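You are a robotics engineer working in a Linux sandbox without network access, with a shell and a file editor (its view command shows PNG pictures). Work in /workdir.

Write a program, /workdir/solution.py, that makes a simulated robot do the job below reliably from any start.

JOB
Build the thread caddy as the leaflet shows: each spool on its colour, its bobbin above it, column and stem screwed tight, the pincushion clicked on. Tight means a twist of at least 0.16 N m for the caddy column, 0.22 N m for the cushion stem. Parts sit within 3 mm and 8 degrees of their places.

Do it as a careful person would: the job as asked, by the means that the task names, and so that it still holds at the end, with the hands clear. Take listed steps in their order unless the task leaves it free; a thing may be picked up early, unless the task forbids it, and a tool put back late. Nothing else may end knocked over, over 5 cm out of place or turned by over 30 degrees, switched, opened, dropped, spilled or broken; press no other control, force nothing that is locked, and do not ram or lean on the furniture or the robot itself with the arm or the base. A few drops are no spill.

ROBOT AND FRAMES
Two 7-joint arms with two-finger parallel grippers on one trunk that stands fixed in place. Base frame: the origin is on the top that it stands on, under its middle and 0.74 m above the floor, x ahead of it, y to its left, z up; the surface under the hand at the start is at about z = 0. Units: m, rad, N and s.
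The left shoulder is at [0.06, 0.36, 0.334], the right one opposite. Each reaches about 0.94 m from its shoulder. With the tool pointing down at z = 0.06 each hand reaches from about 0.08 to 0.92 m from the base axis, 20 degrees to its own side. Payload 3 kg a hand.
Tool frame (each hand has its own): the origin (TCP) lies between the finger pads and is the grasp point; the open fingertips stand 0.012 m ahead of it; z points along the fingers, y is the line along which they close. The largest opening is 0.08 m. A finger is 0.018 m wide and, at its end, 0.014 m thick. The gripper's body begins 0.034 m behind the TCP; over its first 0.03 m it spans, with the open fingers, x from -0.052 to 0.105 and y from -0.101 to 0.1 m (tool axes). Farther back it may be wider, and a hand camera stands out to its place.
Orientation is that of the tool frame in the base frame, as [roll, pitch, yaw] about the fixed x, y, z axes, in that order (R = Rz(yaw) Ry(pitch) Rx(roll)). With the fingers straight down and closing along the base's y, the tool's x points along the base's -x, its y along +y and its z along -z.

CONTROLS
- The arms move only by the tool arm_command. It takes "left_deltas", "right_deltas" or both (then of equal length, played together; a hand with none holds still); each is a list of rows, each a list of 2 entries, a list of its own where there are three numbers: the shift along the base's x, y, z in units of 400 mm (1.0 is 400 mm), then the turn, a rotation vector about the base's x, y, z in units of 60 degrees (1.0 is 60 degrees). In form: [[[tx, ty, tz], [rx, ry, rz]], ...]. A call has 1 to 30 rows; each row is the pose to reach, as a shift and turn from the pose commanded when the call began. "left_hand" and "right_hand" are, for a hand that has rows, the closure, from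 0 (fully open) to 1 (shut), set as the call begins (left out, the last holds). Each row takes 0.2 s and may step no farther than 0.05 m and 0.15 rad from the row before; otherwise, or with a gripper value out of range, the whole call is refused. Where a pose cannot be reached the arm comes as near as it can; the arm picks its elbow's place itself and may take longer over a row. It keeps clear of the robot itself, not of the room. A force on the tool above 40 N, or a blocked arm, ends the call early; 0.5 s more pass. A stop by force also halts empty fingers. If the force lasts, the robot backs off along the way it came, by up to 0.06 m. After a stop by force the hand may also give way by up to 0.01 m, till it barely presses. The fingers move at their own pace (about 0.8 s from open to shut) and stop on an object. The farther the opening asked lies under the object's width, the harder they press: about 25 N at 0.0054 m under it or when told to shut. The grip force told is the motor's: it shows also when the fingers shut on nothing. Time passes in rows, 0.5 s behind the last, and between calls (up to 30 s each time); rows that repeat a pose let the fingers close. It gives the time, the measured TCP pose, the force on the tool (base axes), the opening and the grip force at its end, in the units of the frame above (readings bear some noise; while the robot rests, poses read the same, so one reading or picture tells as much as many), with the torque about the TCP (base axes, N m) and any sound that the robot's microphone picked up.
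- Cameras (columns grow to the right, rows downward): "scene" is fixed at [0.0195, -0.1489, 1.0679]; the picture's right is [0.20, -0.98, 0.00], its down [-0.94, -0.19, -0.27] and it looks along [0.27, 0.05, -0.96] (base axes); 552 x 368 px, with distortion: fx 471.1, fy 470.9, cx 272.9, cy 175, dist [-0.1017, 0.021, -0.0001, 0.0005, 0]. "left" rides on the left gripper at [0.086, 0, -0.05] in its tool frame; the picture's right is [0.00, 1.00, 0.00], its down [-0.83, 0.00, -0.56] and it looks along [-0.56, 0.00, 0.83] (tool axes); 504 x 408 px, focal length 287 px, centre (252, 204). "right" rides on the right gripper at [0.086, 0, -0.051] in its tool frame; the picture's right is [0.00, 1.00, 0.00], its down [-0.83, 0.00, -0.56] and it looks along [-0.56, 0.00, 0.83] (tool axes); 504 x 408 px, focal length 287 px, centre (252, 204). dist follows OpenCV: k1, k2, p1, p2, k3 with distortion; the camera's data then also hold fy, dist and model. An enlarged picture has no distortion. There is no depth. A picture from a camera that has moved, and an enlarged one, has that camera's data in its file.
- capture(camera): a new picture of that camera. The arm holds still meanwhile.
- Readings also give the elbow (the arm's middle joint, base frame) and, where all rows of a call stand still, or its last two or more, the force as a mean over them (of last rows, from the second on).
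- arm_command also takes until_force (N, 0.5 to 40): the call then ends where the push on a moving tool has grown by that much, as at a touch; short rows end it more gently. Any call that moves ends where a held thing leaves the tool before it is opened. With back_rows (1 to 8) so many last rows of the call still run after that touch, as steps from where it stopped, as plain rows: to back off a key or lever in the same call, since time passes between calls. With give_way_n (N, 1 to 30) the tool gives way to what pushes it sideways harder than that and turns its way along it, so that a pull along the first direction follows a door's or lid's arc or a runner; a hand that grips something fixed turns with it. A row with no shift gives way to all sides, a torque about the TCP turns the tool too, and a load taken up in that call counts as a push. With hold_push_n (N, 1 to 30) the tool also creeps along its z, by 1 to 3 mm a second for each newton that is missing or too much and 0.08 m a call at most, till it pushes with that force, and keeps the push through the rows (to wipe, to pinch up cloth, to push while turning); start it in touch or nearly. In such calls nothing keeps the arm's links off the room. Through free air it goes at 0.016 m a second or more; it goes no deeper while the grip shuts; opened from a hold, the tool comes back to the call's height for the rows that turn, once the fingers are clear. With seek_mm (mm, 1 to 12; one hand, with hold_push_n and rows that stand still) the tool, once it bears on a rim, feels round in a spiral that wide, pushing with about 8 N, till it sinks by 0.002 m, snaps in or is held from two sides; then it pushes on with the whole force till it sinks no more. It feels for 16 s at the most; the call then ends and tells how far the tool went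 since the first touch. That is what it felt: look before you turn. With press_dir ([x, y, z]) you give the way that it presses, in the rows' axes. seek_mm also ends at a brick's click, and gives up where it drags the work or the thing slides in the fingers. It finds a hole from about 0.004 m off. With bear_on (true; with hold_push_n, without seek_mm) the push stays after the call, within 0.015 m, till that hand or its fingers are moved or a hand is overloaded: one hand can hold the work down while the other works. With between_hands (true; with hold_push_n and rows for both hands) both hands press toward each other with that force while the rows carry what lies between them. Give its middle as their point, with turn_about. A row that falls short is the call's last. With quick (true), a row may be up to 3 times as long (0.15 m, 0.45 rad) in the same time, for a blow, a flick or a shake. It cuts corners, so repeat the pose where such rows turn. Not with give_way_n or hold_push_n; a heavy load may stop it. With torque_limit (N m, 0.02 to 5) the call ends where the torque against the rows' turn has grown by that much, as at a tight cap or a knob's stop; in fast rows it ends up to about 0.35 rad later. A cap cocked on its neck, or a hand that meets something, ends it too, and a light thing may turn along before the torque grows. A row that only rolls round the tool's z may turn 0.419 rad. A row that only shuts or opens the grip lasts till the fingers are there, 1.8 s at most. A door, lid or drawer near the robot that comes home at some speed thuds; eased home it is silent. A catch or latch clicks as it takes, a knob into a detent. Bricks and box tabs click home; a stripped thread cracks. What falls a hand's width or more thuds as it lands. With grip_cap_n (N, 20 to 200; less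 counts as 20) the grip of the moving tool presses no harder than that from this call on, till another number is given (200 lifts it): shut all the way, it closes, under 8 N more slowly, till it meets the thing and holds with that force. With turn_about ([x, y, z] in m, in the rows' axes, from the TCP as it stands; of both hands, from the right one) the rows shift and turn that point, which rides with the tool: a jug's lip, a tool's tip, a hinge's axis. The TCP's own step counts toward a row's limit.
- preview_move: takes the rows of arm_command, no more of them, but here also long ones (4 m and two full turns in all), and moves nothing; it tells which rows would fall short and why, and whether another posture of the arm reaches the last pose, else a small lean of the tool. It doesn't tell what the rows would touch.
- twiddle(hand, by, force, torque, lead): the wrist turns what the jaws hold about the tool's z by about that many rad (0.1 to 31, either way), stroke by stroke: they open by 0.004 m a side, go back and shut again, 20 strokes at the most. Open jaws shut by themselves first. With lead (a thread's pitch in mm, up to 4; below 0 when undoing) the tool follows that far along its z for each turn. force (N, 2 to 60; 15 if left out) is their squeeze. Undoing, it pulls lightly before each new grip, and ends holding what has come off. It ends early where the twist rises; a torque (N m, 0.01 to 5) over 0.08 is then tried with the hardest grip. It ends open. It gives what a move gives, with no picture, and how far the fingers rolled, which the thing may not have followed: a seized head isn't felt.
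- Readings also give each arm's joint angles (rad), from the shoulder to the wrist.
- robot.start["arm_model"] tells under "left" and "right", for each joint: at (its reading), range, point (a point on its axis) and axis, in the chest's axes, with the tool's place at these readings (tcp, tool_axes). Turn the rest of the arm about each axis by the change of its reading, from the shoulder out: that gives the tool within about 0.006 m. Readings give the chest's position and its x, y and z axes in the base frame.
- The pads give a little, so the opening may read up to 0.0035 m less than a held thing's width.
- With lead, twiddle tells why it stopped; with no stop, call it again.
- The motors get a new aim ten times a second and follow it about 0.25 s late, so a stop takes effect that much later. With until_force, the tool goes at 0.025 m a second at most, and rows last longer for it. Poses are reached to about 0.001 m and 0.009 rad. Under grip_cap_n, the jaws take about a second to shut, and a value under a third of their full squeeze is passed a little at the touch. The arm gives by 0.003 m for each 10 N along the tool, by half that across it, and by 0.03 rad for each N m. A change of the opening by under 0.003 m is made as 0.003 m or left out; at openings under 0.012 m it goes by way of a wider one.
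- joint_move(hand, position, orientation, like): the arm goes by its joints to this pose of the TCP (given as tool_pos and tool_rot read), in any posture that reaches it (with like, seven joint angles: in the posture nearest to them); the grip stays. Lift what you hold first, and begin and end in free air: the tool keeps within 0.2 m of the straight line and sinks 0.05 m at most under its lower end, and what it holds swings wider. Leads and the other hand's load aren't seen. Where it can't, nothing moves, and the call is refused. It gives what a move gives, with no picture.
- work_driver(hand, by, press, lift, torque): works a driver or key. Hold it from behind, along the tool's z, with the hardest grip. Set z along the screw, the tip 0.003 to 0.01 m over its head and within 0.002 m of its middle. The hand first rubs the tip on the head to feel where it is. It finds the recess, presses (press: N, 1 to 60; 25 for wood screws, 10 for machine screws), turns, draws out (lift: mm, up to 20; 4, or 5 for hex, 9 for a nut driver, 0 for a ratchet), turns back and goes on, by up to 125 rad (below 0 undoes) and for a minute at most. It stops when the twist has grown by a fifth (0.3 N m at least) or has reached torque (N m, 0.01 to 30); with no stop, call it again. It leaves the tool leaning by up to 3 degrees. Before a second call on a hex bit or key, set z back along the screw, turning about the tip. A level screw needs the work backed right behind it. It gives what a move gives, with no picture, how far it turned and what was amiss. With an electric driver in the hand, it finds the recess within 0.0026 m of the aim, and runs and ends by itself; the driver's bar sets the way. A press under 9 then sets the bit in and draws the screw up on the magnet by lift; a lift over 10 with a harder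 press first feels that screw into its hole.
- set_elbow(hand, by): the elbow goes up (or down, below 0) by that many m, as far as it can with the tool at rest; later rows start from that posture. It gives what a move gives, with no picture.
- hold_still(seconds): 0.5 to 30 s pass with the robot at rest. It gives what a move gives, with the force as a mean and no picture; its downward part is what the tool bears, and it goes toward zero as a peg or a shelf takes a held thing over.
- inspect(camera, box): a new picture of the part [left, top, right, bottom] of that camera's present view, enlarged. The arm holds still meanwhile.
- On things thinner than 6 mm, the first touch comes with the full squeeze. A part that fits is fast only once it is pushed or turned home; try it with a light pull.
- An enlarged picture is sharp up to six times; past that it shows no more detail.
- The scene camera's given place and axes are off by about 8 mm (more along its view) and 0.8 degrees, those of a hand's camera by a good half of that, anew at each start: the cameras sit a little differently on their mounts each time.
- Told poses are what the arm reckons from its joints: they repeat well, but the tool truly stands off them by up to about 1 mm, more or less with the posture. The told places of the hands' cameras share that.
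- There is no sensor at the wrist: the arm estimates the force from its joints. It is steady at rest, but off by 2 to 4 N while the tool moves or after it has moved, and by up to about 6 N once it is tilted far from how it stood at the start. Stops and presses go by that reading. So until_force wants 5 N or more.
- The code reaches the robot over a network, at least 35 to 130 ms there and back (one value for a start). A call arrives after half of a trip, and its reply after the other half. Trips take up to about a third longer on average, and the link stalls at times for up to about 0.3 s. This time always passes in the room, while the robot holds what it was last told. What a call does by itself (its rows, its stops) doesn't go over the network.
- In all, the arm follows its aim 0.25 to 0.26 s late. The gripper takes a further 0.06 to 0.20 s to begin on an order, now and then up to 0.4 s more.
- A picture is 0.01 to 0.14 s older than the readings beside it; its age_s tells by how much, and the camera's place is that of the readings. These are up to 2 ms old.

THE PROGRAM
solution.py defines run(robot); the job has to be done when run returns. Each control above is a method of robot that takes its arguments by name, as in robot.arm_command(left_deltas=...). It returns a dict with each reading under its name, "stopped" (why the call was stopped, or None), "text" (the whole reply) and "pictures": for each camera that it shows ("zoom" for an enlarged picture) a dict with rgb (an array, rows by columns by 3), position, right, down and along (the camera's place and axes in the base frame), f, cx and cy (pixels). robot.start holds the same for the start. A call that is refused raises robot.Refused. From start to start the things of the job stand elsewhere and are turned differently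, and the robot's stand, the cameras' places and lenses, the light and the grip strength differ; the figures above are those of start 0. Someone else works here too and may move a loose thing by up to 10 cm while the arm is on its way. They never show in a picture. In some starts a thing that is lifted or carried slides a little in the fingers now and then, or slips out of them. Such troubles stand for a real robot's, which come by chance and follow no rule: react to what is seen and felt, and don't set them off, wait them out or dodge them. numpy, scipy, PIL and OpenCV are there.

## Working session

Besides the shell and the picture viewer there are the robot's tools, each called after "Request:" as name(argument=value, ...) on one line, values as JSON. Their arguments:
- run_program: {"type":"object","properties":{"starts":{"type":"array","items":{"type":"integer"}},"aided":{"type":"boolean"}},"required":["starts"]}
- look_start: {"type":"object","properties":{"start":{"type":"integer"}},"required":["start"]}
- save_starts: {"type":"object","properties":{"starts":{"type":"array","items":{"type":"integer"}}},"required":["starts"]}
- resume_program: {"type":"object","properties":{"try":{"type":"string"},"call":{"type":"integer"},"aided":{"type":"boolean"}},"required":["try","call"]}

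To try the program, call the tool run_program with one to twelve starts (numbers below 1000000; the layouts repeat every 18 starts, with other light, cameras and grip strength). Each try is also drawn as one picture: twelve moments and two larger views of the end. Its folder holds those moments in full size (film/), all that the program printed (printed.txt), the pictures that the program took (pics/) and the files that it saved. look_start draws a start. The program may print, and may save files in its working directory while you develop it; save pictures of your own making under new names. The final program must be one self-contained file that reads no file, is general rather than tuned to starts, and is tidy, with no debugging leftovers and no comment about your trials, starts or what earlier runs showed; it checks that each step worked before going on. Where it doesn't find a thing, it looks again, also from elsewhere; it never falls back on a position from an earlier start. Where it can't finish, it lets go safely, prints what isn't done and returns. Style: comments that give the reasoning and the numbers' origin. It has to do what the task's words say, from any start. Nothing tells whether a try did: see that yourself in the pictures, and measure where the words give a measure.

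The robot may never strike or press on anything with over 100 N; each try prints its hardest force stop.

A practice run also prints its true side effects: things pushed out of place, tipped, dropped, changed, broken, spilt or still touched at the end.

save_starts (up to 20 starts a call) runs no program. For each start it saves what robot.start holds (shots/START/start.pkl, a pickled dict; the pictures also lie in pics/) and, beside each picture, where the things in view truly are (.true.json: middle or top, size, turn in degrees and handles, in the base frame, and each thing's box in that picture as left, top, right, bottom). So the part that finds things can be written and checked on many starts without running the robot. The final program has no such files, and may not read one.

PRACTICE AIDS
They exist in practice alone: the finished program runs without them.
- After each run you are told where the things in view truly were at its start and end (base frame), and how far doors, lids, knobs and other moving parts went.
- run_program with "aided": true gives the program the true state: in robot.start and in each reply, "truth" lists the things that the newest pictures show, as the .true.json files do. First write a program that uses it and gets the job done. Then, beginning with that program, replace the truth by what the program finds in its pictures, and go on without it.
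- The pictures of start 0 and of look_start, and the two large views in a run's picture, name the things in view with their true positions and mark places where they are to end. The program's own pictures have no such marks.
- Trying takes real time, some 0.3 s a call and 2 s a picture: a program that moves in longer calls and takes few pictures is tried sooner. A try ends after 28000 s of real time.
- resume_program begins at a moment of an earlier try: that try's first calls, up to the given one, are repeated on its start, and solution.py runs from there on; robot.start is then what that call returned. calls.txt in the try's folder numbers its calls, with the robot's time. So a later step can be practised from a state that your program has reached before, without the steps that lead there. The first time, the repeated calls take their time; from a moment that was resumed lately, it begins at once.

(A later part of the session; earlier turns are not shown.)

Request:
run_program(starts=[18,20,22,5], aided=true)

```text
start 18: the program ran to its end; ended at 1469 s after 931 calls; force stops 1, the hardest at 53 N; side effects: caddy cushion is still touched; picture: runs/017_start18/film.png
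truly, at the start (base frame, m): caddy tier middle [0.383, -0.416, 0.043], turned -85.0 degrees; silk spool middle [0.283, -0.304, 0.029], turned -85.0 degrees; silk bobbin middle [0.179, 0.096, 0.01], turned -173.0 degrees; silk spool middle [0.369, 0.035, 0.029], turned -91.0 degrees; silk bobbin middle [0.281, -0.356, 0.01], turned 88.0 degrees; silk spool middle [0.296, 0.189, 0.029], turned -91.0 degrees; silk spool middle [0.294, 0.033, 0.029], turned -91.0 degrees; silk bobbin middle [0.234, -0.372, 0.01], turned 5.0 degrees; silk spool middle [0.343, -0.297, 0.029], turned -85.0 degrees; silk bobbin middle [0.196, 0.194, 0.01], turned -91.0 degrees; silk spool middle [0.295, 0.111, 0.029], turned -91.0 degrees; silk bobbin middle [0.292, -0.413, 0.01], turned 23.0 degrees; silk spool middle [0.25, 0.184, 0.029], turned -117.0 degrees; silk bobbin middle [0.194, 0.032, 0.01], turned -91.0 degrees; silk spool middle [0.247, 0.085, 0.029], turned -75.0 degrees; silk bobbin middle [0.19, 0.14, 0.01], turned -91.0 degrees
truly, at the end (base frame, m): caddy tier middle [0.606, 0.394, 0.417], turned -101.0 degrees; silk spool middle [0.562, 0.403, 0.311], turned 39.0 degrees; silk bobbin middle [0.56, 0.403, 0.342], turned -171.0 degrees; silk spool middle [0.59, 0.348, 0.313], turned 108.0 degrees; silk bobbin middle [0.588, 0.348, 0.344], turned -30.0 degrees; silk spool middle [0.652, 0.357, 0.318], turned -155.0 degrees; silk bobbin middle [0.649, 0.357, 0.349], turned -56.0 degrees; silk spool middle [0.607, 0.448, 0.315], turned -115.0 degrees; silk bobbin middle [0.604, 0.447, 0.346], turned -159.0 degrees; silk spool middle [0.563, 0.403, 0.41], turned 126.0 degrees; silk bobbin middle [0.56, 0.402, 0.44], turned 31.0 degrees; silk spool middle [0.621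, 0.351, 0.414], turned -170.0 degrees; silk bobbin middle [0.618, 0.351, 0.445], turned -137.0 degrees; silk spool middle [0.636, 0.428, 0.416], turned -68.0 degrees; silk bobbin middle [0.633, 0.427, 0.447], turned -44.0 degrees; caddy column middle [0.612, 0.395, 0.352], turned 85.0 degrees
blue spool: the blue spool is not where it was
cushion: the cushion does not click on
cushion: the base is not to be seen
cushion: the base is not to be seen
cushion: the base is not to be seen
cushion: the base is not to be seen
cushion: the base is not to be seen
left arm: the left arm was stopped: stopped (left hand): the force on the tool passed its limit at 53 N (the readings are from after the stop); the commanded pose is now the measured one
Not done: cushion

start 20: the program ran to its end; ended at 1465 s after 967 calls; force stops 0; side effects: caddy foot tipped; caddy foot on the floor; caddy tier on the floor; caddy stem on the floor; caddy cushion on the floor; caddy spool yellow on the floor; picture: runs/017_start20/film.png
truly, at the start (base frame, m): caddy tier middle [0.446, -0.255, 0.043], turned -79.0 degrees; silk spool middle [0.346, -0.155, 0.029], turned 44.0 degrees; silk bobbin middle [0.262, 0.251, 0.01], turned -89.0 degrees; silk spool middle [0.438, 0.204, 0.029], turned -89.0 degrees; silk bobbin middle [0.337, -0.225, 0.01], turned 94.0 degrees; silk spool middle [0.36, 0.356, 0.029], turned -89.0 degrees; silk bobbin middle [0.181, -0.345, 0.006], turned 160.0 degrees; silk spool middle [0.363, 0.2, 0.029], turned -89.0 degrees; silk bobbin middle [0.281, -0.162, 0.01], turned -79.0 degrees; silk spool middle [0.394, -0.141, 0.029], turned -79.0 degrees; silk bobbin middle [0.249, 0.361, 0.01], turned -122.0 degrees; silk spool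 middle [0.362, 0.278, 0.029], turned -89.0 degrees; silk bobbin middle [0.323, -0.272, 0.01], turned -166.0 degrees; silk spool middle [0.309, 0.327, 0.029], turned -89.0 degrees; silk bobbin middle [0.263, 0.212, 0.01], turned 120.0 degrees; silk spool middle [0.31, 0.232, 0.029], turned -89.0 degrees
truly, at the end (base frame, m): caddy tier middle [0.909, -0.937, -0.68], turned 13.0 degrees; silk spool middle [0.928, -0.991, -0.621], turned 22.0 degrees; silk bobbin middle [0.724, -0.62, 0.006], turned 96.0 degrees; silk spool middle [0.977, -1.001, -0.662], turned -124.0 degrees; silk bobbin middle [0.787, -0.533, 0.006], turned 76.0 degrees; silk bobbin middle [0.77, -0.549, 0.01], turned 49.0 degrees; silk spool middle [0.882, -1.034, -0.647], turned 12.0 degrees; silk spool middle [0.922, -0.772, -0.725], turned -93.0 degrees; silk bobbin middle [1.251, -0.674, -0.54], turned -77.0 degrees; silk spool middle [0.841, -0.889, -0.726], turned 17.0 degrees; silk bobbin middle [2.554, -1.738, -0.73], turned -159.0 degrees; silk spool middle [1.002, -1.01, -0.726], turned 129.0 degrees; silk bobbin middle [1.488, -1.658, -0.734], turned -170.0 degrees; caddy column middle [0.923, -1.001, -0.672], turned 26.0 degrees; cushion stem middle [0.902, -0.908, -0.685], turned 6.0 degrees; pincushion middle [0.89, -0.858, -0.691], turned 15.0 degrees
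cushion: the cushion does not click on
cushion: the base is not to be seen
cushion: the base is not to be seen
cushion: the base is not to be seen
cushion: the right arm was stopped: stopped (right hand): the held thing left the tool; the commanded pose is now the measured one
cushion: the base is not to be seen
cushion: the base is not to be seen
cushion: the base is not to be seen
cushion: the base is not to be seen
cushion: the base is not to be seen
Not done: cushion

start 22: the program ran to its end; ended at 2351 s after 1357 calls; force stops 0; side effects: none; picture: runs/017_start22/film.png
truly, at the start (base frame, m): caddy tier middle [0.385, -0.035, 0.043], turned -84.0 degrees; silk spool middle [0.282, 0.074, 0.029], turned -84.0 degrees; silk bobbin middle [0.194, 0.485, 0.01], turned -88.0 degrees; silk spool middle [0.37, 0.441, 0.029], turned -88.0 degrees; silk bobbin middle [0.281, 0.024, 0.01], turned 1.0 degrees; silk spool middle [0.291, 0.592, 0.029], turned -88.0 degrees; silk spool middle [0.296, 0.436, 0.029], turned -88.0 degrees; silk bobbin middle [0.24, 0.007, 0.01], turned 5.0 degrees; silk spool middle [0.341, 0.083, 0.029], turned -84.0 degrees; silk bobbin middle [0.191, 0.592, 0.01], turned -88.0 degrees; silk spool middle [0.293, 0.514, 0.029], turned -88.0 degrees; silk spool middle [0.24, 0.562, 0.029], turned -88.0 degrees; silk bobbin middle [0.242, 0.413, 0.01], turned 52.0 degrees; silk spool middle [0.243, 0.467, 0.029], turned -88.0 degrees; silk bobbin middle [0.187, 0.538, 0.01], turned -88.0 degrees; caddy column middle [0.369, 0.596, 0.065], turned -88.0 degrees
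truly, at the end (base frame, m): caddy tier middle [0.252, 0.252, 0.149], turned -96.0 degrees; silk spool middle [0.241, 0.2, 0.047], turned -147.0 degrees; silk spool middle [0.291, 0.287, 0.047], turned 16.0 degrees; silk bobbin middle [0.291, 0.288, 0.078], turned -170.0 degrees; silk spool middle [0.23, 0.3, 0.047], turned -105.0 degrees; silk bobbin middle [0.231, 0.3, 0.078], turned -40.0 degrees; silk spool middle [0.317, 0.539, 0.019], turned -41.0 degrees; silk bobbin middle [0.208, 0.256, 0.126], turned -97.0 degrees; silk spool middle [0.271, 0.211, 0.145], turned 105.0 degrees; silk bobbin middle [0.271, 0.21, 0.176], turned -82.0 degrees; silk spool middle [0.279, 0.289, 0.145], turned -150.0 degrees; silk bobbin middle [0.279, 0.288, 0.176], turned -94.0 degrees; cushion stem middle [0.252, 0.252, 0.179], turned 179.0 degrees; pincushion middle [0.371, 0.526, 0.021], turned -88.0 degrees
orange spool: the orange spool is not where it was
blue spool: the left arm was stopped: stopped in row 4 (left hand): the held thing left the tool; the commanded pose is now the measured one
blue bobbin: the blue bobbin does not sit on its place
blue bobbin: the blue bobbin is not to be found
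blue bobbin: the blue bobbin is not to be found
blue bobbin: the blue bobbin is not to be found
blue bobbin: the blue bobbin is not to be found
blue bobbin: the blue bobbin is not to be found
Not done: blue bobbin, cushion

start 5: the program ran to its end; ended at 2225 s after 1403 calls; force stops 0; side effects: none; picture: runs/017_start5/film.png
truly, at the start (base frame, m): caddy tier middle [0.389, -0.234, 0.043], turned -104.0 degrees; silk spool middle [0.297, -0.203, 0.029], turned 137.0 degrees; silk bobbin middle [0.28, 0.316, 0.01], turned -92.0 degrees; silk spool middle [0.453, 0.259, 0.029], turned -92.0 degrees; silk bobbin middle [0.32, -0.09, 0.01], turned -151.0 degrees; silk spool middle [0.384, 0.415, 0.029], turned -92.0 degrees; silk bobbin middle [0.218, -0.309, 0.006], turned 82.0 degrees; silk spool middle [0.378, 0.259, 0.029], turned -92.0 degrees; silk bobbin middle [0.279, -0.08, 0.01], turned -104.0 degrees; silk spool middle [0.39, -0.108, 0.029], turned -104.0 degrees; silk bobbin middle [0.259, 0.376, 0.01], turned -5.0 degrees; silk spool middle [0.381, 0.337, 0.029], turned -92.0 degrees; silk bobbin middle [0.282, -0.127, 0.01], turned 51.0 degrees; silk spool middle [0.301, 0.4, 0.029], turned 98.0 degrees; silk bobbin middle [0.278, 0.261, 0.01], turned -92.0 degrees; silk spool middle [0.329, 0.272, 0.029], turned 23.0 degrees
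truly, at the end (base frame, m): caddy tier middle [0.406, 0.065, 0.149], turned 10.0 degrees; silk spool middle [0.458, 0.058, 0.047], turned -147.0 degrees; silk bobbin middle [0.458, 0.059, 0.078], turned 28.0 degrees; silk spool middle [0.428, 0.112, 0.047], turned 71.0 degrees; silk bobbin middle [0.427, 0.113, 0.078], turned 137.0 degrees; silk spool middle [0.367, 0.1, 0.047], turned -106.0 degrees; silk spool middle [0.36, 0.038, 0.047], turned -18.0 degrees; silk spool middle [0.413, 0.021, 0.145], turned -46.0 degrees; silk bobbin middle [0.414, 0.02, 0.176], turned 67.0 degrees; silk spool middle [0.44, 0.094, 0.145], turned 151.0 degrees; silk bobbin middle [0.44, 0.093, 0.176], turned 45.0 degrees; silk spool middle [0.364, 0.08, 0.145], turned -52.0 degrees; silk bobbin middle [0.364, 0.08, 0.176], turned -86.0 degrees; caddy column middle [0.406, 0.064, 0.083], turned 175.0 degrees; cushion stem middle [0.406, 0.064, 0.179], turned -54.0 degrees; pincushion middle [0.406, 0.064, 0.231], turned 167.0 degrees
teal bobbin: the right arm would fall short
cushion: the cushion does not click on
cushion: the base is not to be seen
cushion: the base is not to be seen
cushion: the base is not to be seen
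cushion: the base is not to be seen
cushion: the left arm was stopped: stopped (left hand): the held thing left the tool; the commanded pose is now the measured one
cushion: the cushion is not to be found
cushion: the cushion is not to be found
cushion: the cushion is not to be found
cushion: the cushion is not to be found
cushion: the cushion is not to be found
Not done: cushion
```

```bash
cd /workdir && for s in 18 20 5; do echo "## $s"; sed -n '/====  cushion/,$p' runs/017_start$s/log.txt | grep -v "joint  ->" | sed -n '1,48p' | cut -c1-200; done
```

```text
## 18
====  cushion
  PLAN cushion ('cushion', 'l 0.24 hd   -0 p 0.00 d0', 'l 0.34 hd  172 p 0.00 d0', 'None') 0.3s
  c739 t1156 l arm_c {'left_hand': 0.26249999999999996} -> [ 192.7 -126.9  248.6] gap 59.1 F[-1.   1.2  0.3] g0  
  shot 162 f 692
  LOCATE 0.84 cushion [373.9 120.3 4.4 | ax -0.0 0.0 | yaw 0.0]
  c746 t1165 l arm_c  -> [373.4 120.2  63.7] gap 59.1 F[ 0.6 -0.2  0.7] g0  
  shot 163 f 657
  LOCATE 0.90 cushion [373.7 119.7 5.3 | ax -0.0 0.0 | yaw 0.0]
  c748 t1166 l arm_c  -> [373.5 119.1  56.4] gap 59.1 F[ 2.2 -0.3  0.4] g0  
  c749 t1167 l arm_c  -> [373.7 120.4  56.1] gap 59.1 F[ 2.2 -0.2  0.5] g0  
  c750 t1167 l arm_c  -> [373.9 119.2  57.1] gap 59.1 F[ 2.  -0.7  1. ] g0  
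  c751 t1168 l arm_c  -> [373.7 119.9  56.6] gap 59.1 F[ 1.7 -0.2  1. ] g0  
  c752 t1170 l arm_c {'until_force': 7} -> [374.  119.7  22.4] gap 59.1 F[1.6 1.1 0.9] g0  
  FEEL left 0.1
  c753 t1172 l arm_c {'left_hand': 1.0} -> [373.9 120.   22. ] gap 47.5 F[1.6 1.1 1.2] g43  
  c754 t1173 l arm_c  -> [373.1 120.   70.8] gap 47.5 F[ 1.7  0.8 -0.8] g43  
  shot 164 f 461
  HOLD 0.86 [0.06 0.04 16.81 | sw 0.0 side 0.2]
  DEST None l 0.34 hd  -68 p -0.00 d0
  shot 165 f 461
  HOLD 0.91 [1.05 0.02 17.05 | sw -2.4 side 0.2]
  LOOKOUT [20.  0.  0.]
  c761 t1179 l arm_c  -> [ 277.3 -125.5  263.5] gap 47.5 F[-0.6  1.  -0.2] g43  
  shot 166 f 459
  HOLD 0.91 [0.07 0.12 17.16 | sw -0.0 side 0.2]
  shot 167 f 621
  ANCHOR 0.70 [257.2 -125.4 135.7 | ax 0.0 0.0 | yaw 2.1]
  c764 t1180 l arm_c  -> [ 256.6 -125.5  263.7] gap 47.5 F[-0.5  0.5 -0.3] g42  
  c766 t1181 l arm_c  -> [ 257.6 -125.3  242.1] gap 47.5 F[0.2 1.1 2. ] g43  
  c767 t1182 l arm_c  -> [ 257.2 -125.6  242. ] gap 47.5 F[0.3 1.  2.2] g43  
  c768 t1184 l arm_c {'until_force': 7} -> [ 256.6 -125.9  233.4] gap 47.5 F[-0.5 -0.1  3.2] g44  
  FEEL left 0.5
  c769 t1186 l arm_c {'hold_push_n': 10} -> [ 257.  -126.4  233.3] gap 47.5 F[-0.8  1.7 10.1] g43  
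  c770 t1189 l arm_c {'hold_push_n': 17} -> [ 256.9 -126.4  233.2] gap 47.5 F[-0.3  3.4 16.4] g43  
  c771 t1192 l arm_c {'hold_push_n': 24} -> [ 257.2 -125.8  232.1] gap 47.5 F[-0.7  6.4 23.1] g43  
     TEXT heard: snap
  c772 t1194 l arm_c {'hold_push_n': 30} -> [ 257.3 -125.9  232.1] gap 47.5 F[-1.8  9.2 29.7] g42  
  SETBACK in advance : the cushion does not click on (last agreement 0.70)
  RECOVER
  c773 t1196 l hold_ {'seconds': 1.0} -> [ 257.3 -126.   232.1] gap 47.5 F[-1.7  9.1 29.6] g43  
  c774 t1197 l arm_c  -> [ 256.9 -125.1  242.6] gap 47.5 F[ -0.5   0.4 -15.8] g44  
  c775 t1199 r hold_ {'seconds': 1.0} -> [ 248.  -790.4  712.3] gap 30.5 F[-2.8 -0.8 -0.9] g0  
  c776 t1200 l arm_c  -> [ 256.5 -125.5  268.6] gap 47.5 F[  1.4   0.6 -16.9] g42  
  shot 168 f 287
  shot 169 f 287
  shot 170 f 287
  shot 171 f 287
  shot 172 f 287
## 20
====  cushion
  PLAN cushion ('cushion', 'r 0.24 hd   -0 p 0.00 d0', 'r 0.34 hd  117 p 0.00 d0', 'None') 0.2s
  c690 t1023 r arm_c {'right_hand': 0.26249999999999996} -> [ 246.3 -790.9  712.8] gap 58.7 F[-2.3  0.6  0.8] g0  
  shot 154 f 643
  LOCATE 0.88 cushion [441.3 288.5 4.7 | ax 0.0 0.0 | yaw -0.6]
  c696 t1030 r arm_c  -> [441.4 288.8  64.4] gap 58.7 F[-1.6  0.3  0.6] g0  
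  shot 155 f 600
  LOCATE 0.90 cushion [441.0 288.6 5.1 | ax 0.0 0.0 | yaw -0.6]
  c698 t1031 r arm_c  -> [441.4 289.   56.7] gap 58.7 F[-1.2  0.7  0.2] g0  
  c699 t1032 r arm_c  -> [441.1 288.6  56.3] gap 58.7 F[-1.4  1.1  0.6] g0  
  c700 t1034 r arm_c {'until_force': 7} -> [440.5 288.3  21.8] gap 58.7 F[0.2 0.4 0.5] g0  
  FEEL left -0.3
  c701 t1035 r arm_c {'right_hand': 1.0} -> [440.5 288.3  21.9] gap 47.7 F[0.1 0.4 0.6] g25  
  c702 t1036 r arm_c  -> [440.7 288.2  70.3] gap 47.7 F[-1.2  0.1 -0.8] g24  
  shot 156 f 408
  HOLD 0.88 [0.21 0.32 16.01 | sw 0.1 side -0.0]
  DEST None r 0.34 hd  -13 p -0.00 d0
  shot 157 f 402
  HOLD 0.88 [0.30 0.52 15.85 | sw 0.3 side -0.0]
  LOOKOUT [20.  0.  0.]
  c708 t1041 r arm_c  -> [334.2  19.3 262.7] gap 47.7 F[-5.3  1.3 -0.1] g25  
  shot 158 f 401
  HOLD 0.90 [0.40 0.50 16.09 | sw 0.4 side -0.0]
  shot 159 f 532
  ANCHOR 0.70 [315.2 20.1 136.4 | ax 0.0 0.0 | yaw 6.1]
  c711 t1042 r arm_c  -> [315.2  19.5 263.2] gap 47.7 F[-0.3  0.1  0.3] g25  
  c713 t1043 r arm_c  -> [315.3  19.5 241.2] gap 47.7 F[-1.2 -0.1 -0.6] g25  
  c714 t1045 r arm_c {'until_force': 7} -> [315.5  19.6 233.7] gap 47.7 F[-1.9  0.3  2.5] g25  
  FEEL left 1.2
  c715 t1048 r arm_c {'hold_push_n': 10} -> [315.8  20.1 233.6] gap 47.7 F[-3.9 -2.7 11.4] g25  
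  c716 t1050 r arm_c {'hold_push_n': 17} -> [315.8  19.9 233.4] gap 47.7 F[-2.8 -1.2 17.1] g25  
  c717 t1053 r arm_c {'hold_push_n': 24} -> [315.5  20.3 232.5] gap 47.7 F[-7.  -4.7 24.8] g25  
     TEXT heard: snap
  c718 t1055 r arm_c {'hold_push_n': 30} -> [315.5  20.3 232.5] gap 47.7 F[-8.2 -6.3 29.5] g25  
  SETBACK in advance : the cushion does not click on (last agreement 0.70)
  RECOVER
  c719 t1057 l hold_ {'seconds': 1.0} -> [246.8 790.1 712.5] gap 30.4 F[-1.5  0.5  1.2] g0  
  c720 t1058 r hold_ {'seconds': 1.0} -> [315.5  20.3 232.5] gap 47.7 F[-8.1 -6.3 29.4] g25  
  c721 t1059 r arm_c  -> [315.   18.3 243.6] gap 47.7 F[ -1.1  -0.3 -17.8] g25  
  c722 t1060 r arm_c  -> [315.1  18.5 256.9] gap 47.7 F[ -1.7  -0.4 -16.8] g25  
  shot 160 f 287
  shot 161 f 287
  shot 162 f 287
  shot 163 f 287
  shot 164 f 287
  shot 165 f 287
  shot 166 f 287
  shot 167 f 287
## 5
====  cushion
  PLAN cushion ('cushion', 'l 0.25 hd   -0 p 0.00 d0', 'l 0.34 hd -115 p 0.00 d0', 'None') 0.2s
  c720 t1052 l arm_c {'left_hand': 0.26249999999999996} -> [247.1 791.1 712.1] gap 59.5 F[-0.7 -2.4  0.1] g0  
  shot 160 f 664
  LOCATE 0.83 cushion [459.5 343.2 4.4 | ax 0.0 0.0 | yaw 0.7]
  c726 t1058 l arm_c  -> [459.9 342.8  63.5] gap 59.5 F[-1.7  0.6  3.4] g0  
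  shot 161 f 621
  LOCATE 0.91 cushion [459.3 343.7 5.2 | ax 0.0 0.0 | yaw 0.7]
  c728 t1059 l arm_c  -> [459.3 343.8  57. ] gap 59.5 F[-1.8 -0.2  1.9] g0  
  c729 t1061 l arm_c {'until_force': 7} -> [459.8 343.6  21.7] gap 59.5 F[-0.4 -0.1  3.1] g0  
  FEEL left -0.5
  c730 t1062 l arm_c {'left_hand': 1.0} -> [459.8 343.6  21.8] gap 47.6 F[-0.4 -0.1  3.1] g32  
  c731 t1064 l arm_c  -> [459.2 343.9  70.8] gap 47.6 F[-1.1 -1.5  0. ] g31  
  shot 162 f 427
  HOLD 0.88 [0.27 -0.28 16.52 | sw -0.2 side 0.0]
  DEST None l 0.34 hd  155 p 0.00 d0
  shot 163 f 427
  HOLD 0.85 [0.43 0.04 16.40 | sw -0.1 side 0.1]
  LOOKOUT [-10.    17.32   0.  ]
  c739 t1072 l arm_c  -> [300.8  96.1 262.3] gap 47.6 F[-0.7 -2.9  2. ] g32  
  shot 164 f 425
  HOLD 0.87 [1.15 -0.02 16.34 | sw -2.9 side 0.1]
  shot 165 f 565
  ANCHOR 0.64 [310.5 79.4 135.8 | ax 0.0 0.0 | yaw -4.6]
  c742 t1074 l arm_c  -> [310.   79.4 262.8] gap 47.6 F[-1.7 -0.3  0.8] g32  
  c744 t1075 l arm_c  -> [310.2  79.4 241.4] gap 47.6 F[ 1.1 -0.4  2.6] g32  
  c745 t1077 l arm_c {'until_force': 7} -> [311.   78.8 233.9] gap 47.6 F[-0.2 -0.1  5.6] g32  
  FEEL left 1.8
  c746 t1079 l arm_c {'hold_push_n': 10} -> [310.9  79.5 233. ] gap 47.6 F[-0.8  0.8  9.3] g31  
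  c747 t1082 l arm_c {'hold_push_n': 17} -> [310.8  79.  232.6] gap 47.6 F[-1.   3.8 16.6] g31  
  c748 t1084 l arm_c {'hold_push_n': 24} -> [310.8  79.2 231.8] gap 47.6 F[-8.5  6.3 22.8] g32  
     TEXT heard: snap
  c749 t1087 l arm_c {'hold_push_n': 30} -> [310.8  79.3 231.8] gap 47.6 F[-8.9  5.5 29.3] g32  
  SETBACK in advance : the cushion does not click on (last agreement 0.64)
  RECOVER
  c750 t1088 l hold_ {'seconds': 1.0} -> [310.8  79.3 231.8] gap 47.6 F[-8.8  5.4 29.4] g32  
  c751 t1090 l arm_c  -> [308.9  80.5 248.9] gap 47.6 F[ -2.    0.  -13.9] g32  
  c752 t1091 r hold_ {'seconds': 1.0} -> [ 247.8 -789.8  712.6] gap 30.4 F[-1.3  1.9  1.7] g0  
  c753 t1092 l arm_c  -> [310.1  79.7 260. ] gap 47.6 F[  2.   -2.1 -17.1] g32  
  shot 166 f 287
  shot 167 f 287
  shot 168 f 287
  shot 169 f 287
  shot 170 f 287
  shot 171 f 287
  shot 172 f 287
  shot 173 f 287
  SETBACK in recover : the base is not to be seen (last agreement 0.11)
```

View /workdir/runs/017_start5/film.png

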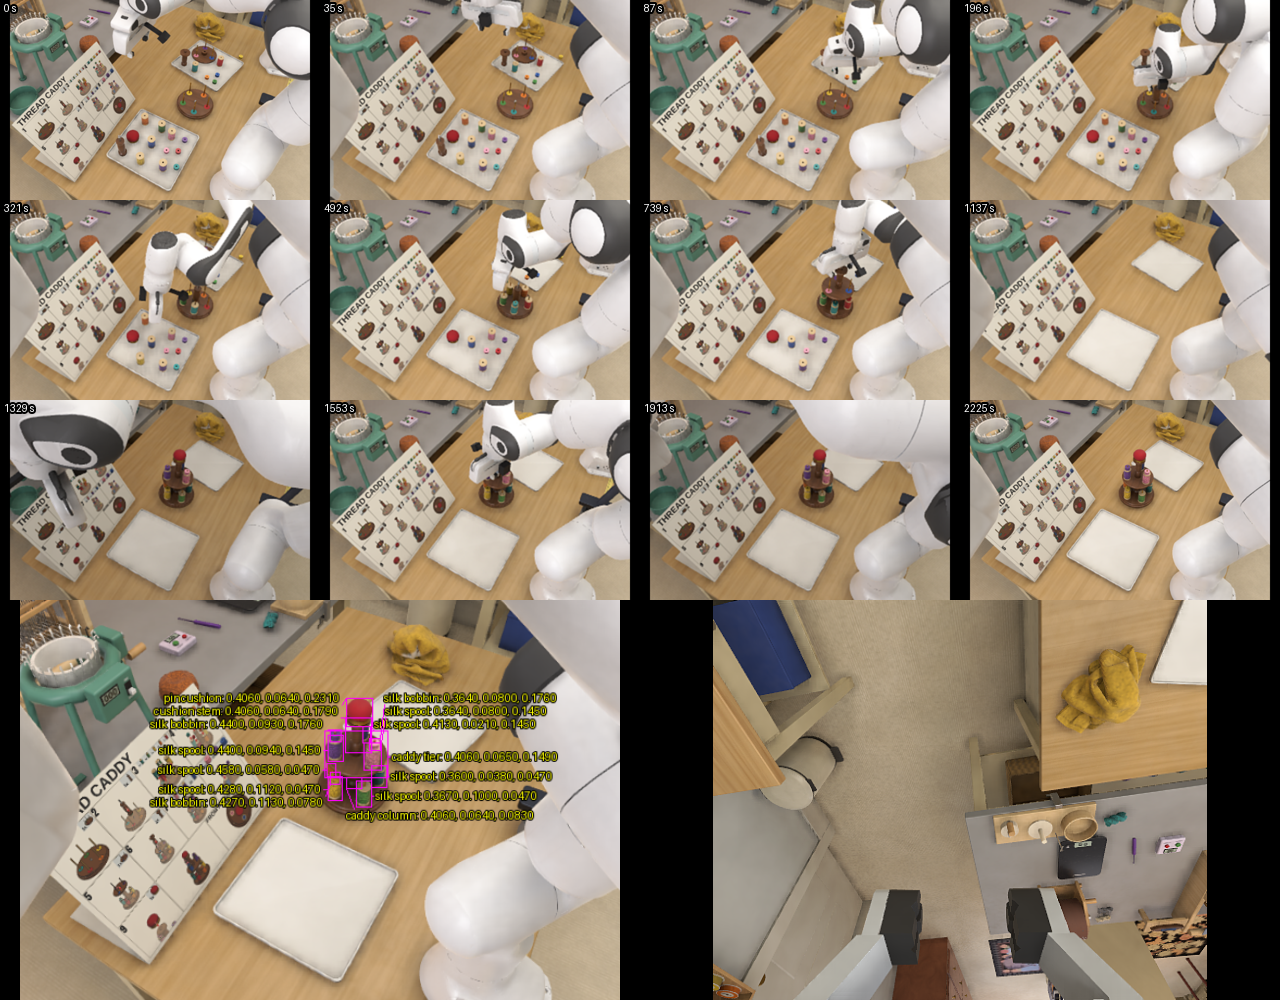

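```bash
cd /workdir; for s in 18 20 22 5; do ls -l --time-style=full-iso runs/017_start$s | awk '{print $7,$9}' | sort | sed -n '2p;$p' | cut -c1-8,19-; done; sed -n '/====  blue spool/,$p' runs/017_start22/log.txt | grep -v "joint  ->" | grep -v "f 287" | sed -n '1,150p' | cut -c1-170
```

```text
00:00:00 calls.txt
23:29:20 film
00:00:00 calls.txt
22:49:11 film
00:00:00 calls.txt
22:16:11 film
00:00:00 calls.txt
23:31:18 film
====  blue spool
  PLAN blue spool ('blue spool', 'l 0.86 hd -130 p 0.50 d0', 'l 0.76 hd  134 p 0.50 d0', '[374.8 4.6 4.0 | ax 0.0 0.0 | yaw 0.0]') 6.1s
  c717 t1134 l arm_c {'left_hand': 0.5125} -> [270.7 209.7 277.9] gap 39.2 F[-1.9 -0.6  1.3] g0  
  shot 154 f 616
  LOCATE 0.83 blue spool [293.4 513.6 3.3 | ax 0.0 -0.0 | yaw -3.6]
  c722 t1141 l arm_c  -> [293.9 513.4  78.1] gap 39.2 F[ 0.1 -0.3  1.4] g0  
  shot 155 f 471
  LOCATE 0.79 blue spool [293.2 513.6 3.8 | ax 0.0 -0.0 | yaw -3.6]
  c724 t1142 l arm_c  -> [293.2 512.9  70. ] gap 39.2 F[ 1.  -0.4  1.9] g0  
  c725 t1142 l arm_c  -> [294.3 513.8  70. ] gap 39.2 F[ 1.6 -1.   1.4] g0  
  c726 t1143 l arm_c  -> [292.5 513.8  69.8] gap 39.2 F[ 1.2 -0.8  0.8] g0  
  c727 t1144 l arm_c  -> [293.5 513.   69.9] gap 39.2 F[ 0.4 -0.8  1. ] g0  
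  c728 t1146 l arm_c {'until_force': 7} -> [293.3 513.9  49. ] gap 39.2 F[-0.3  0.5  2.1] g0  
  FEEL left 0.2
  c729 t1146 l arm_c {'left_hand': 1.0} -> [293.4 513.9  49. ] gap 27.7 F[-0.2  0.4  2.3] g38  
  c730 t1148 l arm_c  -> [293.  513.5 117.4] gap 0.0 F[0.2 0.6 0.2] g27  stopped in row 4 (left hand): the held thing left the tool; the commanded pose is now the measure
  SETBACK in advance : the left arm was stopped: stopped in row 4 (left hand): the held thing left the tool; the commanded pose is now the measured one (last agreement 0.
  RECOVER
  c731 t1149 l hold_ {'seconds': 1.0} -> [293.  513.5 117.3] gap 0.0 F[0.9 0.3 0.7] g26  
  c732 t1151 r hold_ {'seconds': 1.0} -> [ 247.  -789.7  712.2] gap 39.2 F[ 0.1 -0.9 -0.5] g0  
     base [252.1 251.4 0.0 | ax 0.0 0.0 | yaw 5.8]
     tier [252.1 251.4 110.0 | ax 0.0 0.0 | yaw -6.5]
     blue spool [207.7 256.4 119.9 | ax 0.0 0.0 | yaw -7.1]
     pink bobbin [187.9 538.0 4.0 | ax 0.0 0.0 | yaw -0.0]
     purple bobbin [242.7 412.9 4.0 | ax 0.0 0.0 | yaw -2.0]
     blue bobbin [239.2 -41.0 4.0 | ax 0.0 0.0 | yaw -3.5]
     cushion [369.9 527.3 4.0 | ax 0.0 0.0 | yaw -0.7]
  MISSING []
====  pink bobbin
  PLAN pink bobbin ('pink bobbin', 'l 1.80 hd   30 p -0.92 d0', 'l 2.29 hd   44 p -0.92 d0', 'None') 18.4s
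  c761 t1213 l arm_c {'left_hand': 0.61875} -> [247.1 790.6 713. ] gap 29.9 F[ 0.  -1.9  0.6] g0  
  shot 164 f 874
  LOCATE 0.91 pink bobbin [186.8 538.3 4.7 | ax -0.0 -0.0 | yaw -0.0]
  c767 t1220 l arm_c  -> [190.6 539.8  41.6] gap 29.9 F[0.9 1.  3.1] g0  
  shot 165 f 637
  LOCATE 0.90 pink bobbin [187.1 538.2 5.0 | ax -0.0 -0.0 | yaw -0.0]
  c769 t1220 l arm_c  -> [190.7 540.1  34.4] gap 29.9 F[0.9 1.3 3.8] g0  
  c770 t1222 l arm_c {'until_force': 7} -> [190.7 539.6  22.1] gap 29.9 F[-0.2  1.2  3.6] g0  
  FEEL left -0.3
  c771 t1222 l arm_c {'left_hand': 1.0} -> [190.7 539.6  22. ] gap 19.4 F[-0.2  1.3  3.5] g38  
  c772 t1224 l arm_c  -> [191.  540.4  82. ] gap 19.4 F[0.4 1.2 2.5] g38  
  shot 166 f 492
  HOLD 0.92 [-12.34 0.27 13.86 | sw 56.1 side -0.2]
  DEST None l 3.49 hd   23 p -0.98 d0
  shot 167 f 492
  HOLD 0.91 [-11.20 0.33 13.13 | sw 56.4 side -0.2]
  LOOKOUT [17.32 10.    0.  ]
  c777 t1227 l arm_c  -> [301.  299.4 229.6] gap 19.4 F[-0.8  1.   4.2] g38  
  shot 168 f 492
  HOLD 0.82 [-11.54 0.12 13.07 | sw 56.2 side -0.2]
  shot 169 f 660
  ANCHOR 0.83 [252.0 251.6 109.4 | ax 0.0 0.0 | yaw -5.6]
  c780 t1228 l arm_c  -> [282.4 289.5 229.4] gap 19.4 F[0.  1.8 3.3] g38  
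  c782 t1229 l arm_c  -> [282.4 289.7 206.9] gap 19.4 F[-1.6  2.   3.9] g38  
  c783 t1231 l arm_c {'until_force': 7} -> [282.8 289.8 198.3] gap 19.4 F[-0.8  2.5  4.2] g38  
  FEEL left 0.0
  c784 t1232 l arm_c {'until_force': 7} -> [283.2 289.9 188.1] gap 19.4 F[-0.7  1.9  4.8] g38  stopped in row 3 (left hand): the force on the tool changed by as much as w
  c785 t1234 l arm_c {'until_force': 7} -> [283.4 289.7 188. ] gap 19.4 F[-1.4  2.1  4.8] g38  stopped in row 1 (left hand): the force on the tool changed by as much as w
  FEEL left 1.7
  c786 t1235 l arm_c {'left_hand': 0.61875} -> [282.6 289.2 188.1] gap 30.2 F[-1.   1.7  4.5] g0  
  c787 t1236 l arm_c  -> [282.8 289.6 228.4] gap 30.2 F[0.  1.8 2.2] g0  
  c788 t1236 l arm_c  -> [282.7 289.6 228. ] gap 30.2 F[-0.2  1.6  2.4] g0  
  shot 170 f 746
  SEAT 0.96 [ 0.18 -0.85  1.99] [278.2 288.2 169.4 | ax 0.0 0.0 | yaw -5.6]
  c790 t1238 l arm_c  -> [282.3 289.5 261.3] gap 30.2 F[-0.6  0.2  3.5] g0  
====  purple bobbin
  PLAN purple bobbin ('purple bobbin', 'l 2.83 hd   70 p -0.92 d0', 'l 1.96 hd  -64 p -0.92 d0', 'None') 6.3s
  c791 t1245 l arm_c {'left_hand': 0.61875} -> [282.3 289.4 261.1] gap 30.2 F[-0.4  0.2  3.3] g0  
  shot 171 f 880
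  LOCATE 0.93 purple bobbin [242.1 413.0 4.1 | ax -0.0 0.0 | yaw -2.0]
  c795 t1248 l arm_c  -> [243.5 417.3  40.4] gap 30.2 F[1.3 0.2 1.5] g0  
  shot 172 f 636
  LOCATE 0.89 purple bobbin [242.2 413.0 4.3 | ax -0.0 0.0 | yaw -2.0]
  c797 t1248 l arm_c  -> [244.  416.4  33.3] gap 30.2 F[0.2 0.5 1.9] g0  
  c798 t1249 l arm_c  -> [243.8 416.5  33.4] gap 30.2 F[0.4 0.4 1.8] g0  
  c799 t1251 l arm_c {'until_force': 7} -> [244.  416.6  22. ] gap 30.2 F[2.  1.3 1.8] g0  
  FEEL left 0.2
  c800 t1252 l arm_c {'left_hand': 1.0} -> [244.1 416.6  22. ] gap 19.1 F[2.  1.4 1.9] g38  
  c801 t1253 l arm_c  -> [243.4 416.6  81.4] gap 19.1 F[ 1.6 -0.2  0.8] g38  
  shot 173 f 492
  HOLD 0.98 [-12.03 0.09 14.22 | sw 52.3 side 0.0]
  DEST None l 1.96 hd  -64 p -0.91 d0
  shot 174 f 492
  HOLD 0.92 [-11.41 0.08 14.26 | sw 52.4 side 0.0]
  LOOKOUT [  0. -20.   0.]
  c810 t1261 l arm_c  -> [272.6 186.4 229.9] gap 19.1 F[-2.1  2.3  3.8] g38  
  shot 175 f 492
  HOLD 0.87 [-11.26 0.14 13.98 | sw 52.9 side -0.0]
  shot 176 f 660
  ANCHOR 0.95 [252.2 251.9 109.3 | ax 0.0 0.0 | yaw -5.7]
  c813 t1263 l arm_c  -> [273.3 206.9 229.8] gap 19.1 F[-2.   0.6  1.4] g38  
  c815 t1264 l arm_c  -> [273.  206.8 208. ] gap 19.1 F[-2.7  0.2  4.1] g38  
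  c816 t1264 l arm_c  -> [272.9 206.8 207.7] gap 19.1 F[-3.1 -0.1  4. ] g38  
  c817 t1266 l arm_c {'until_force': 7} -> [272.9 206.9 198.4] gap 19.1 F[-3.6  1.3  3.6] g38  
  FEEL left -0.3
  c818 t1268 l arm_c {'until_force': 7} -> [273.2 206.8 187.7] gap 19.1 F[-2.6  0.6  4.4] g38  stopped in row 3 (left hand): the force on the tool changed by as much as w
  c819 t1268 l arm_c {'until_force': 7} -> [273.3 206.6 187.6] gap 19.1 F[-3.1  1.3  7.6] g37  
  FEEL left 0.9
  c820 t1269 l arm_c {'left_hand': 0.61875} -> [273.2 206.7 186.4] gap 30.2 F[-2.6  1.2  3.4] g0  
  c821 t1270 l arm_c  -> [273.  207.2 227. ] gap 30.2 F[-2.6  0.6  2.2] g0  
  c822 t1271 l arm_c  -> [273.1 207.  226.7] gap 30.2 F[-2.4  0.8  2.6] g0  
  shot 177 f 749
  SEAT 0.90 [ 0.58 -0.33  1.63] [270.7 210.9 169.3 | ax 0.0 0.0 | yaw -5.7]
  c824 t1272 l arm_c  -> [272.9 207.  250.5] gap 30.2 F[-2.8 -0.2  2.1] g0  
====  blue bobbin
  PLAN blue bobbin ('blue bobbin', 'r 0.58 hd   10 p 0.00 d0', 'r 2.20 hd   -2 p 0.00 d0', 'None') 5.8s
  c827 t1284 r arm_c {'right_hand': 0.61875} -> [ 246.6 -791.3  712.8] gap 30.2 F[ 0.2  0.2 -1.2] g0  
  shot 178 f 813
  LOCATE 0.90 blue bobbin [239.1 -41.2 4.2 | ax 0.0 -0.0 | yaw -3.5]
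  c833 t1290 r arm_c  -> [239.4 -40.9  40.6] gap 30.2 F[-0.4 -0.9  1.2] g0  
  shot 179 f 670
  LOCATE 0.88 blue bobbin [239.2 -41.1 4.2 | ax 0.0 -0.0 | yaw -3.5]
  c835 t1291 r arm_c  -> [239.3 -41.4  32.4] gap 30.2 F[ 0.1 -1.5  0.8] g0  
  c836 t1292 r arm_c {'until_force': 7} -> [239.5 -41.   19.3] gap 30.2 F[-0.5 -0.9  0.1] g0  
  FEEL left 0.1
  c837 t1293 r arm_c {'right_hand': 1.0} -> [239.5 -41.   19.3] gap 19.4 F[-0.6 -0.9  0.1] g38  
  c838 t1294 r arm_c  -> [239.6 -41.8  68.9] gap 19.4 F[-0.1 -1.6 -1.2] g38  
  shot 180 f 574
  HOLD 0.89 [0.69 -0.04 14.75 | sw 0.0 side 0.0]
  DEST None r 2.28 hd   -2 p -0.00 d0
  shot 181 f 571
  HOLD 0.88 [0.92 -0.20 14.64 | sw 0.0 side 0.0]
  c846 t1301 r arm_c  -> [208.  256.5 227.3] gap 19.4 F[-0.1 -0.6  0. ] g38  
  shot 182 f 567
  HOLD 0.88 [0.51 0.17 14.96 | sw 0.1 side 0.0]
  shot 183 f 646
  ANCHOR 0.63 [252.4 252.0 109.7 | ax 0.0 0.0 | yaw -5.9]
  c850 t1303 r arm_c  -> [208.1 257.1 205.5] gap 19.4 F[ 0.6 -1.2  0. ] g38  
  c851 t1304 r arm_c  -> [208.1 257.  205.6] gap 19.4 F[ 0.6 -1.3 -0.1] g38  
  c852 t1304 r arm_c  -> [208.7 256.  205.7] gap 19.4 F[ 0.4 -1.2 -0.4] g38  
  c853 t1305 r arm_c  -> [207.  256.2 205.7] gap 19.4 F[ 0.7 -1.4  0.7] g38  
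  c854 t1307 r arm_c {'until_force': 7} -> [208.3 256.3 197.1] gap 19.4 F[ 0.6 -0.4  0.6] g38  
  FEEL left 0.4
  c855 t1308 r arm_c {'until_force': 7} -> [208.5 256.7 185.1] gap 19.4 F[ 0.6 -0.1  0.3] g38  
  FEEL left 0.4
  c856 t1309 r arm_c {'right_hand': 0.61875} -> [208.5 256.7 185.1] gap 30.6 F[0.3 0.  0.1] g0  
  c857 t1310 r arm_c  -> [208.6 256.2 224.7] gap 30.6 F[-0.2 -0.6 -0.9] g0  
  c858 t1311 r arm_c  -> [208.6 256.3 224.4] gap 30.6 F[-0.2 -0.3 -0.8] g0  
  shot 184 f 746
  SETBACK in check_seat : the blue bobbin does not sit on its place (last agreement -0.02)
  RECOVER
  c860 t1313 l hold_ {'seconds': 1.0} -> [247.3 790.4 712.8] gap 30.2 F[ 0.6  1.  -0.3] g0  
  c861 t1314 r hold_ {'seconds': 1.0} -> [208.6 256.3 224.4] gap 30.6 F[-0.2 -0.5 -0.6] g0  
  c862 t1315 r arm_c  -> [208.3 255.6 235. ] gap 30.6 F[ 0.3  0.3 -2.3] g0  
     base [252.2 251.4 0.0 | ax 0.0 0.0 | yaw 5.3]
     tier [252.2 251.4 110.0 | ax 0.0 0.0 | yaw -6.4]
     cushion [370.3 527.0 4.0 | ax 0.0 0.0 | yaw -1.8]
  MISSING ['blue bobbin']
  SETBACK in advance : the blue bobbin is not to be found (last agreement 0.10)
  RECOVER
```

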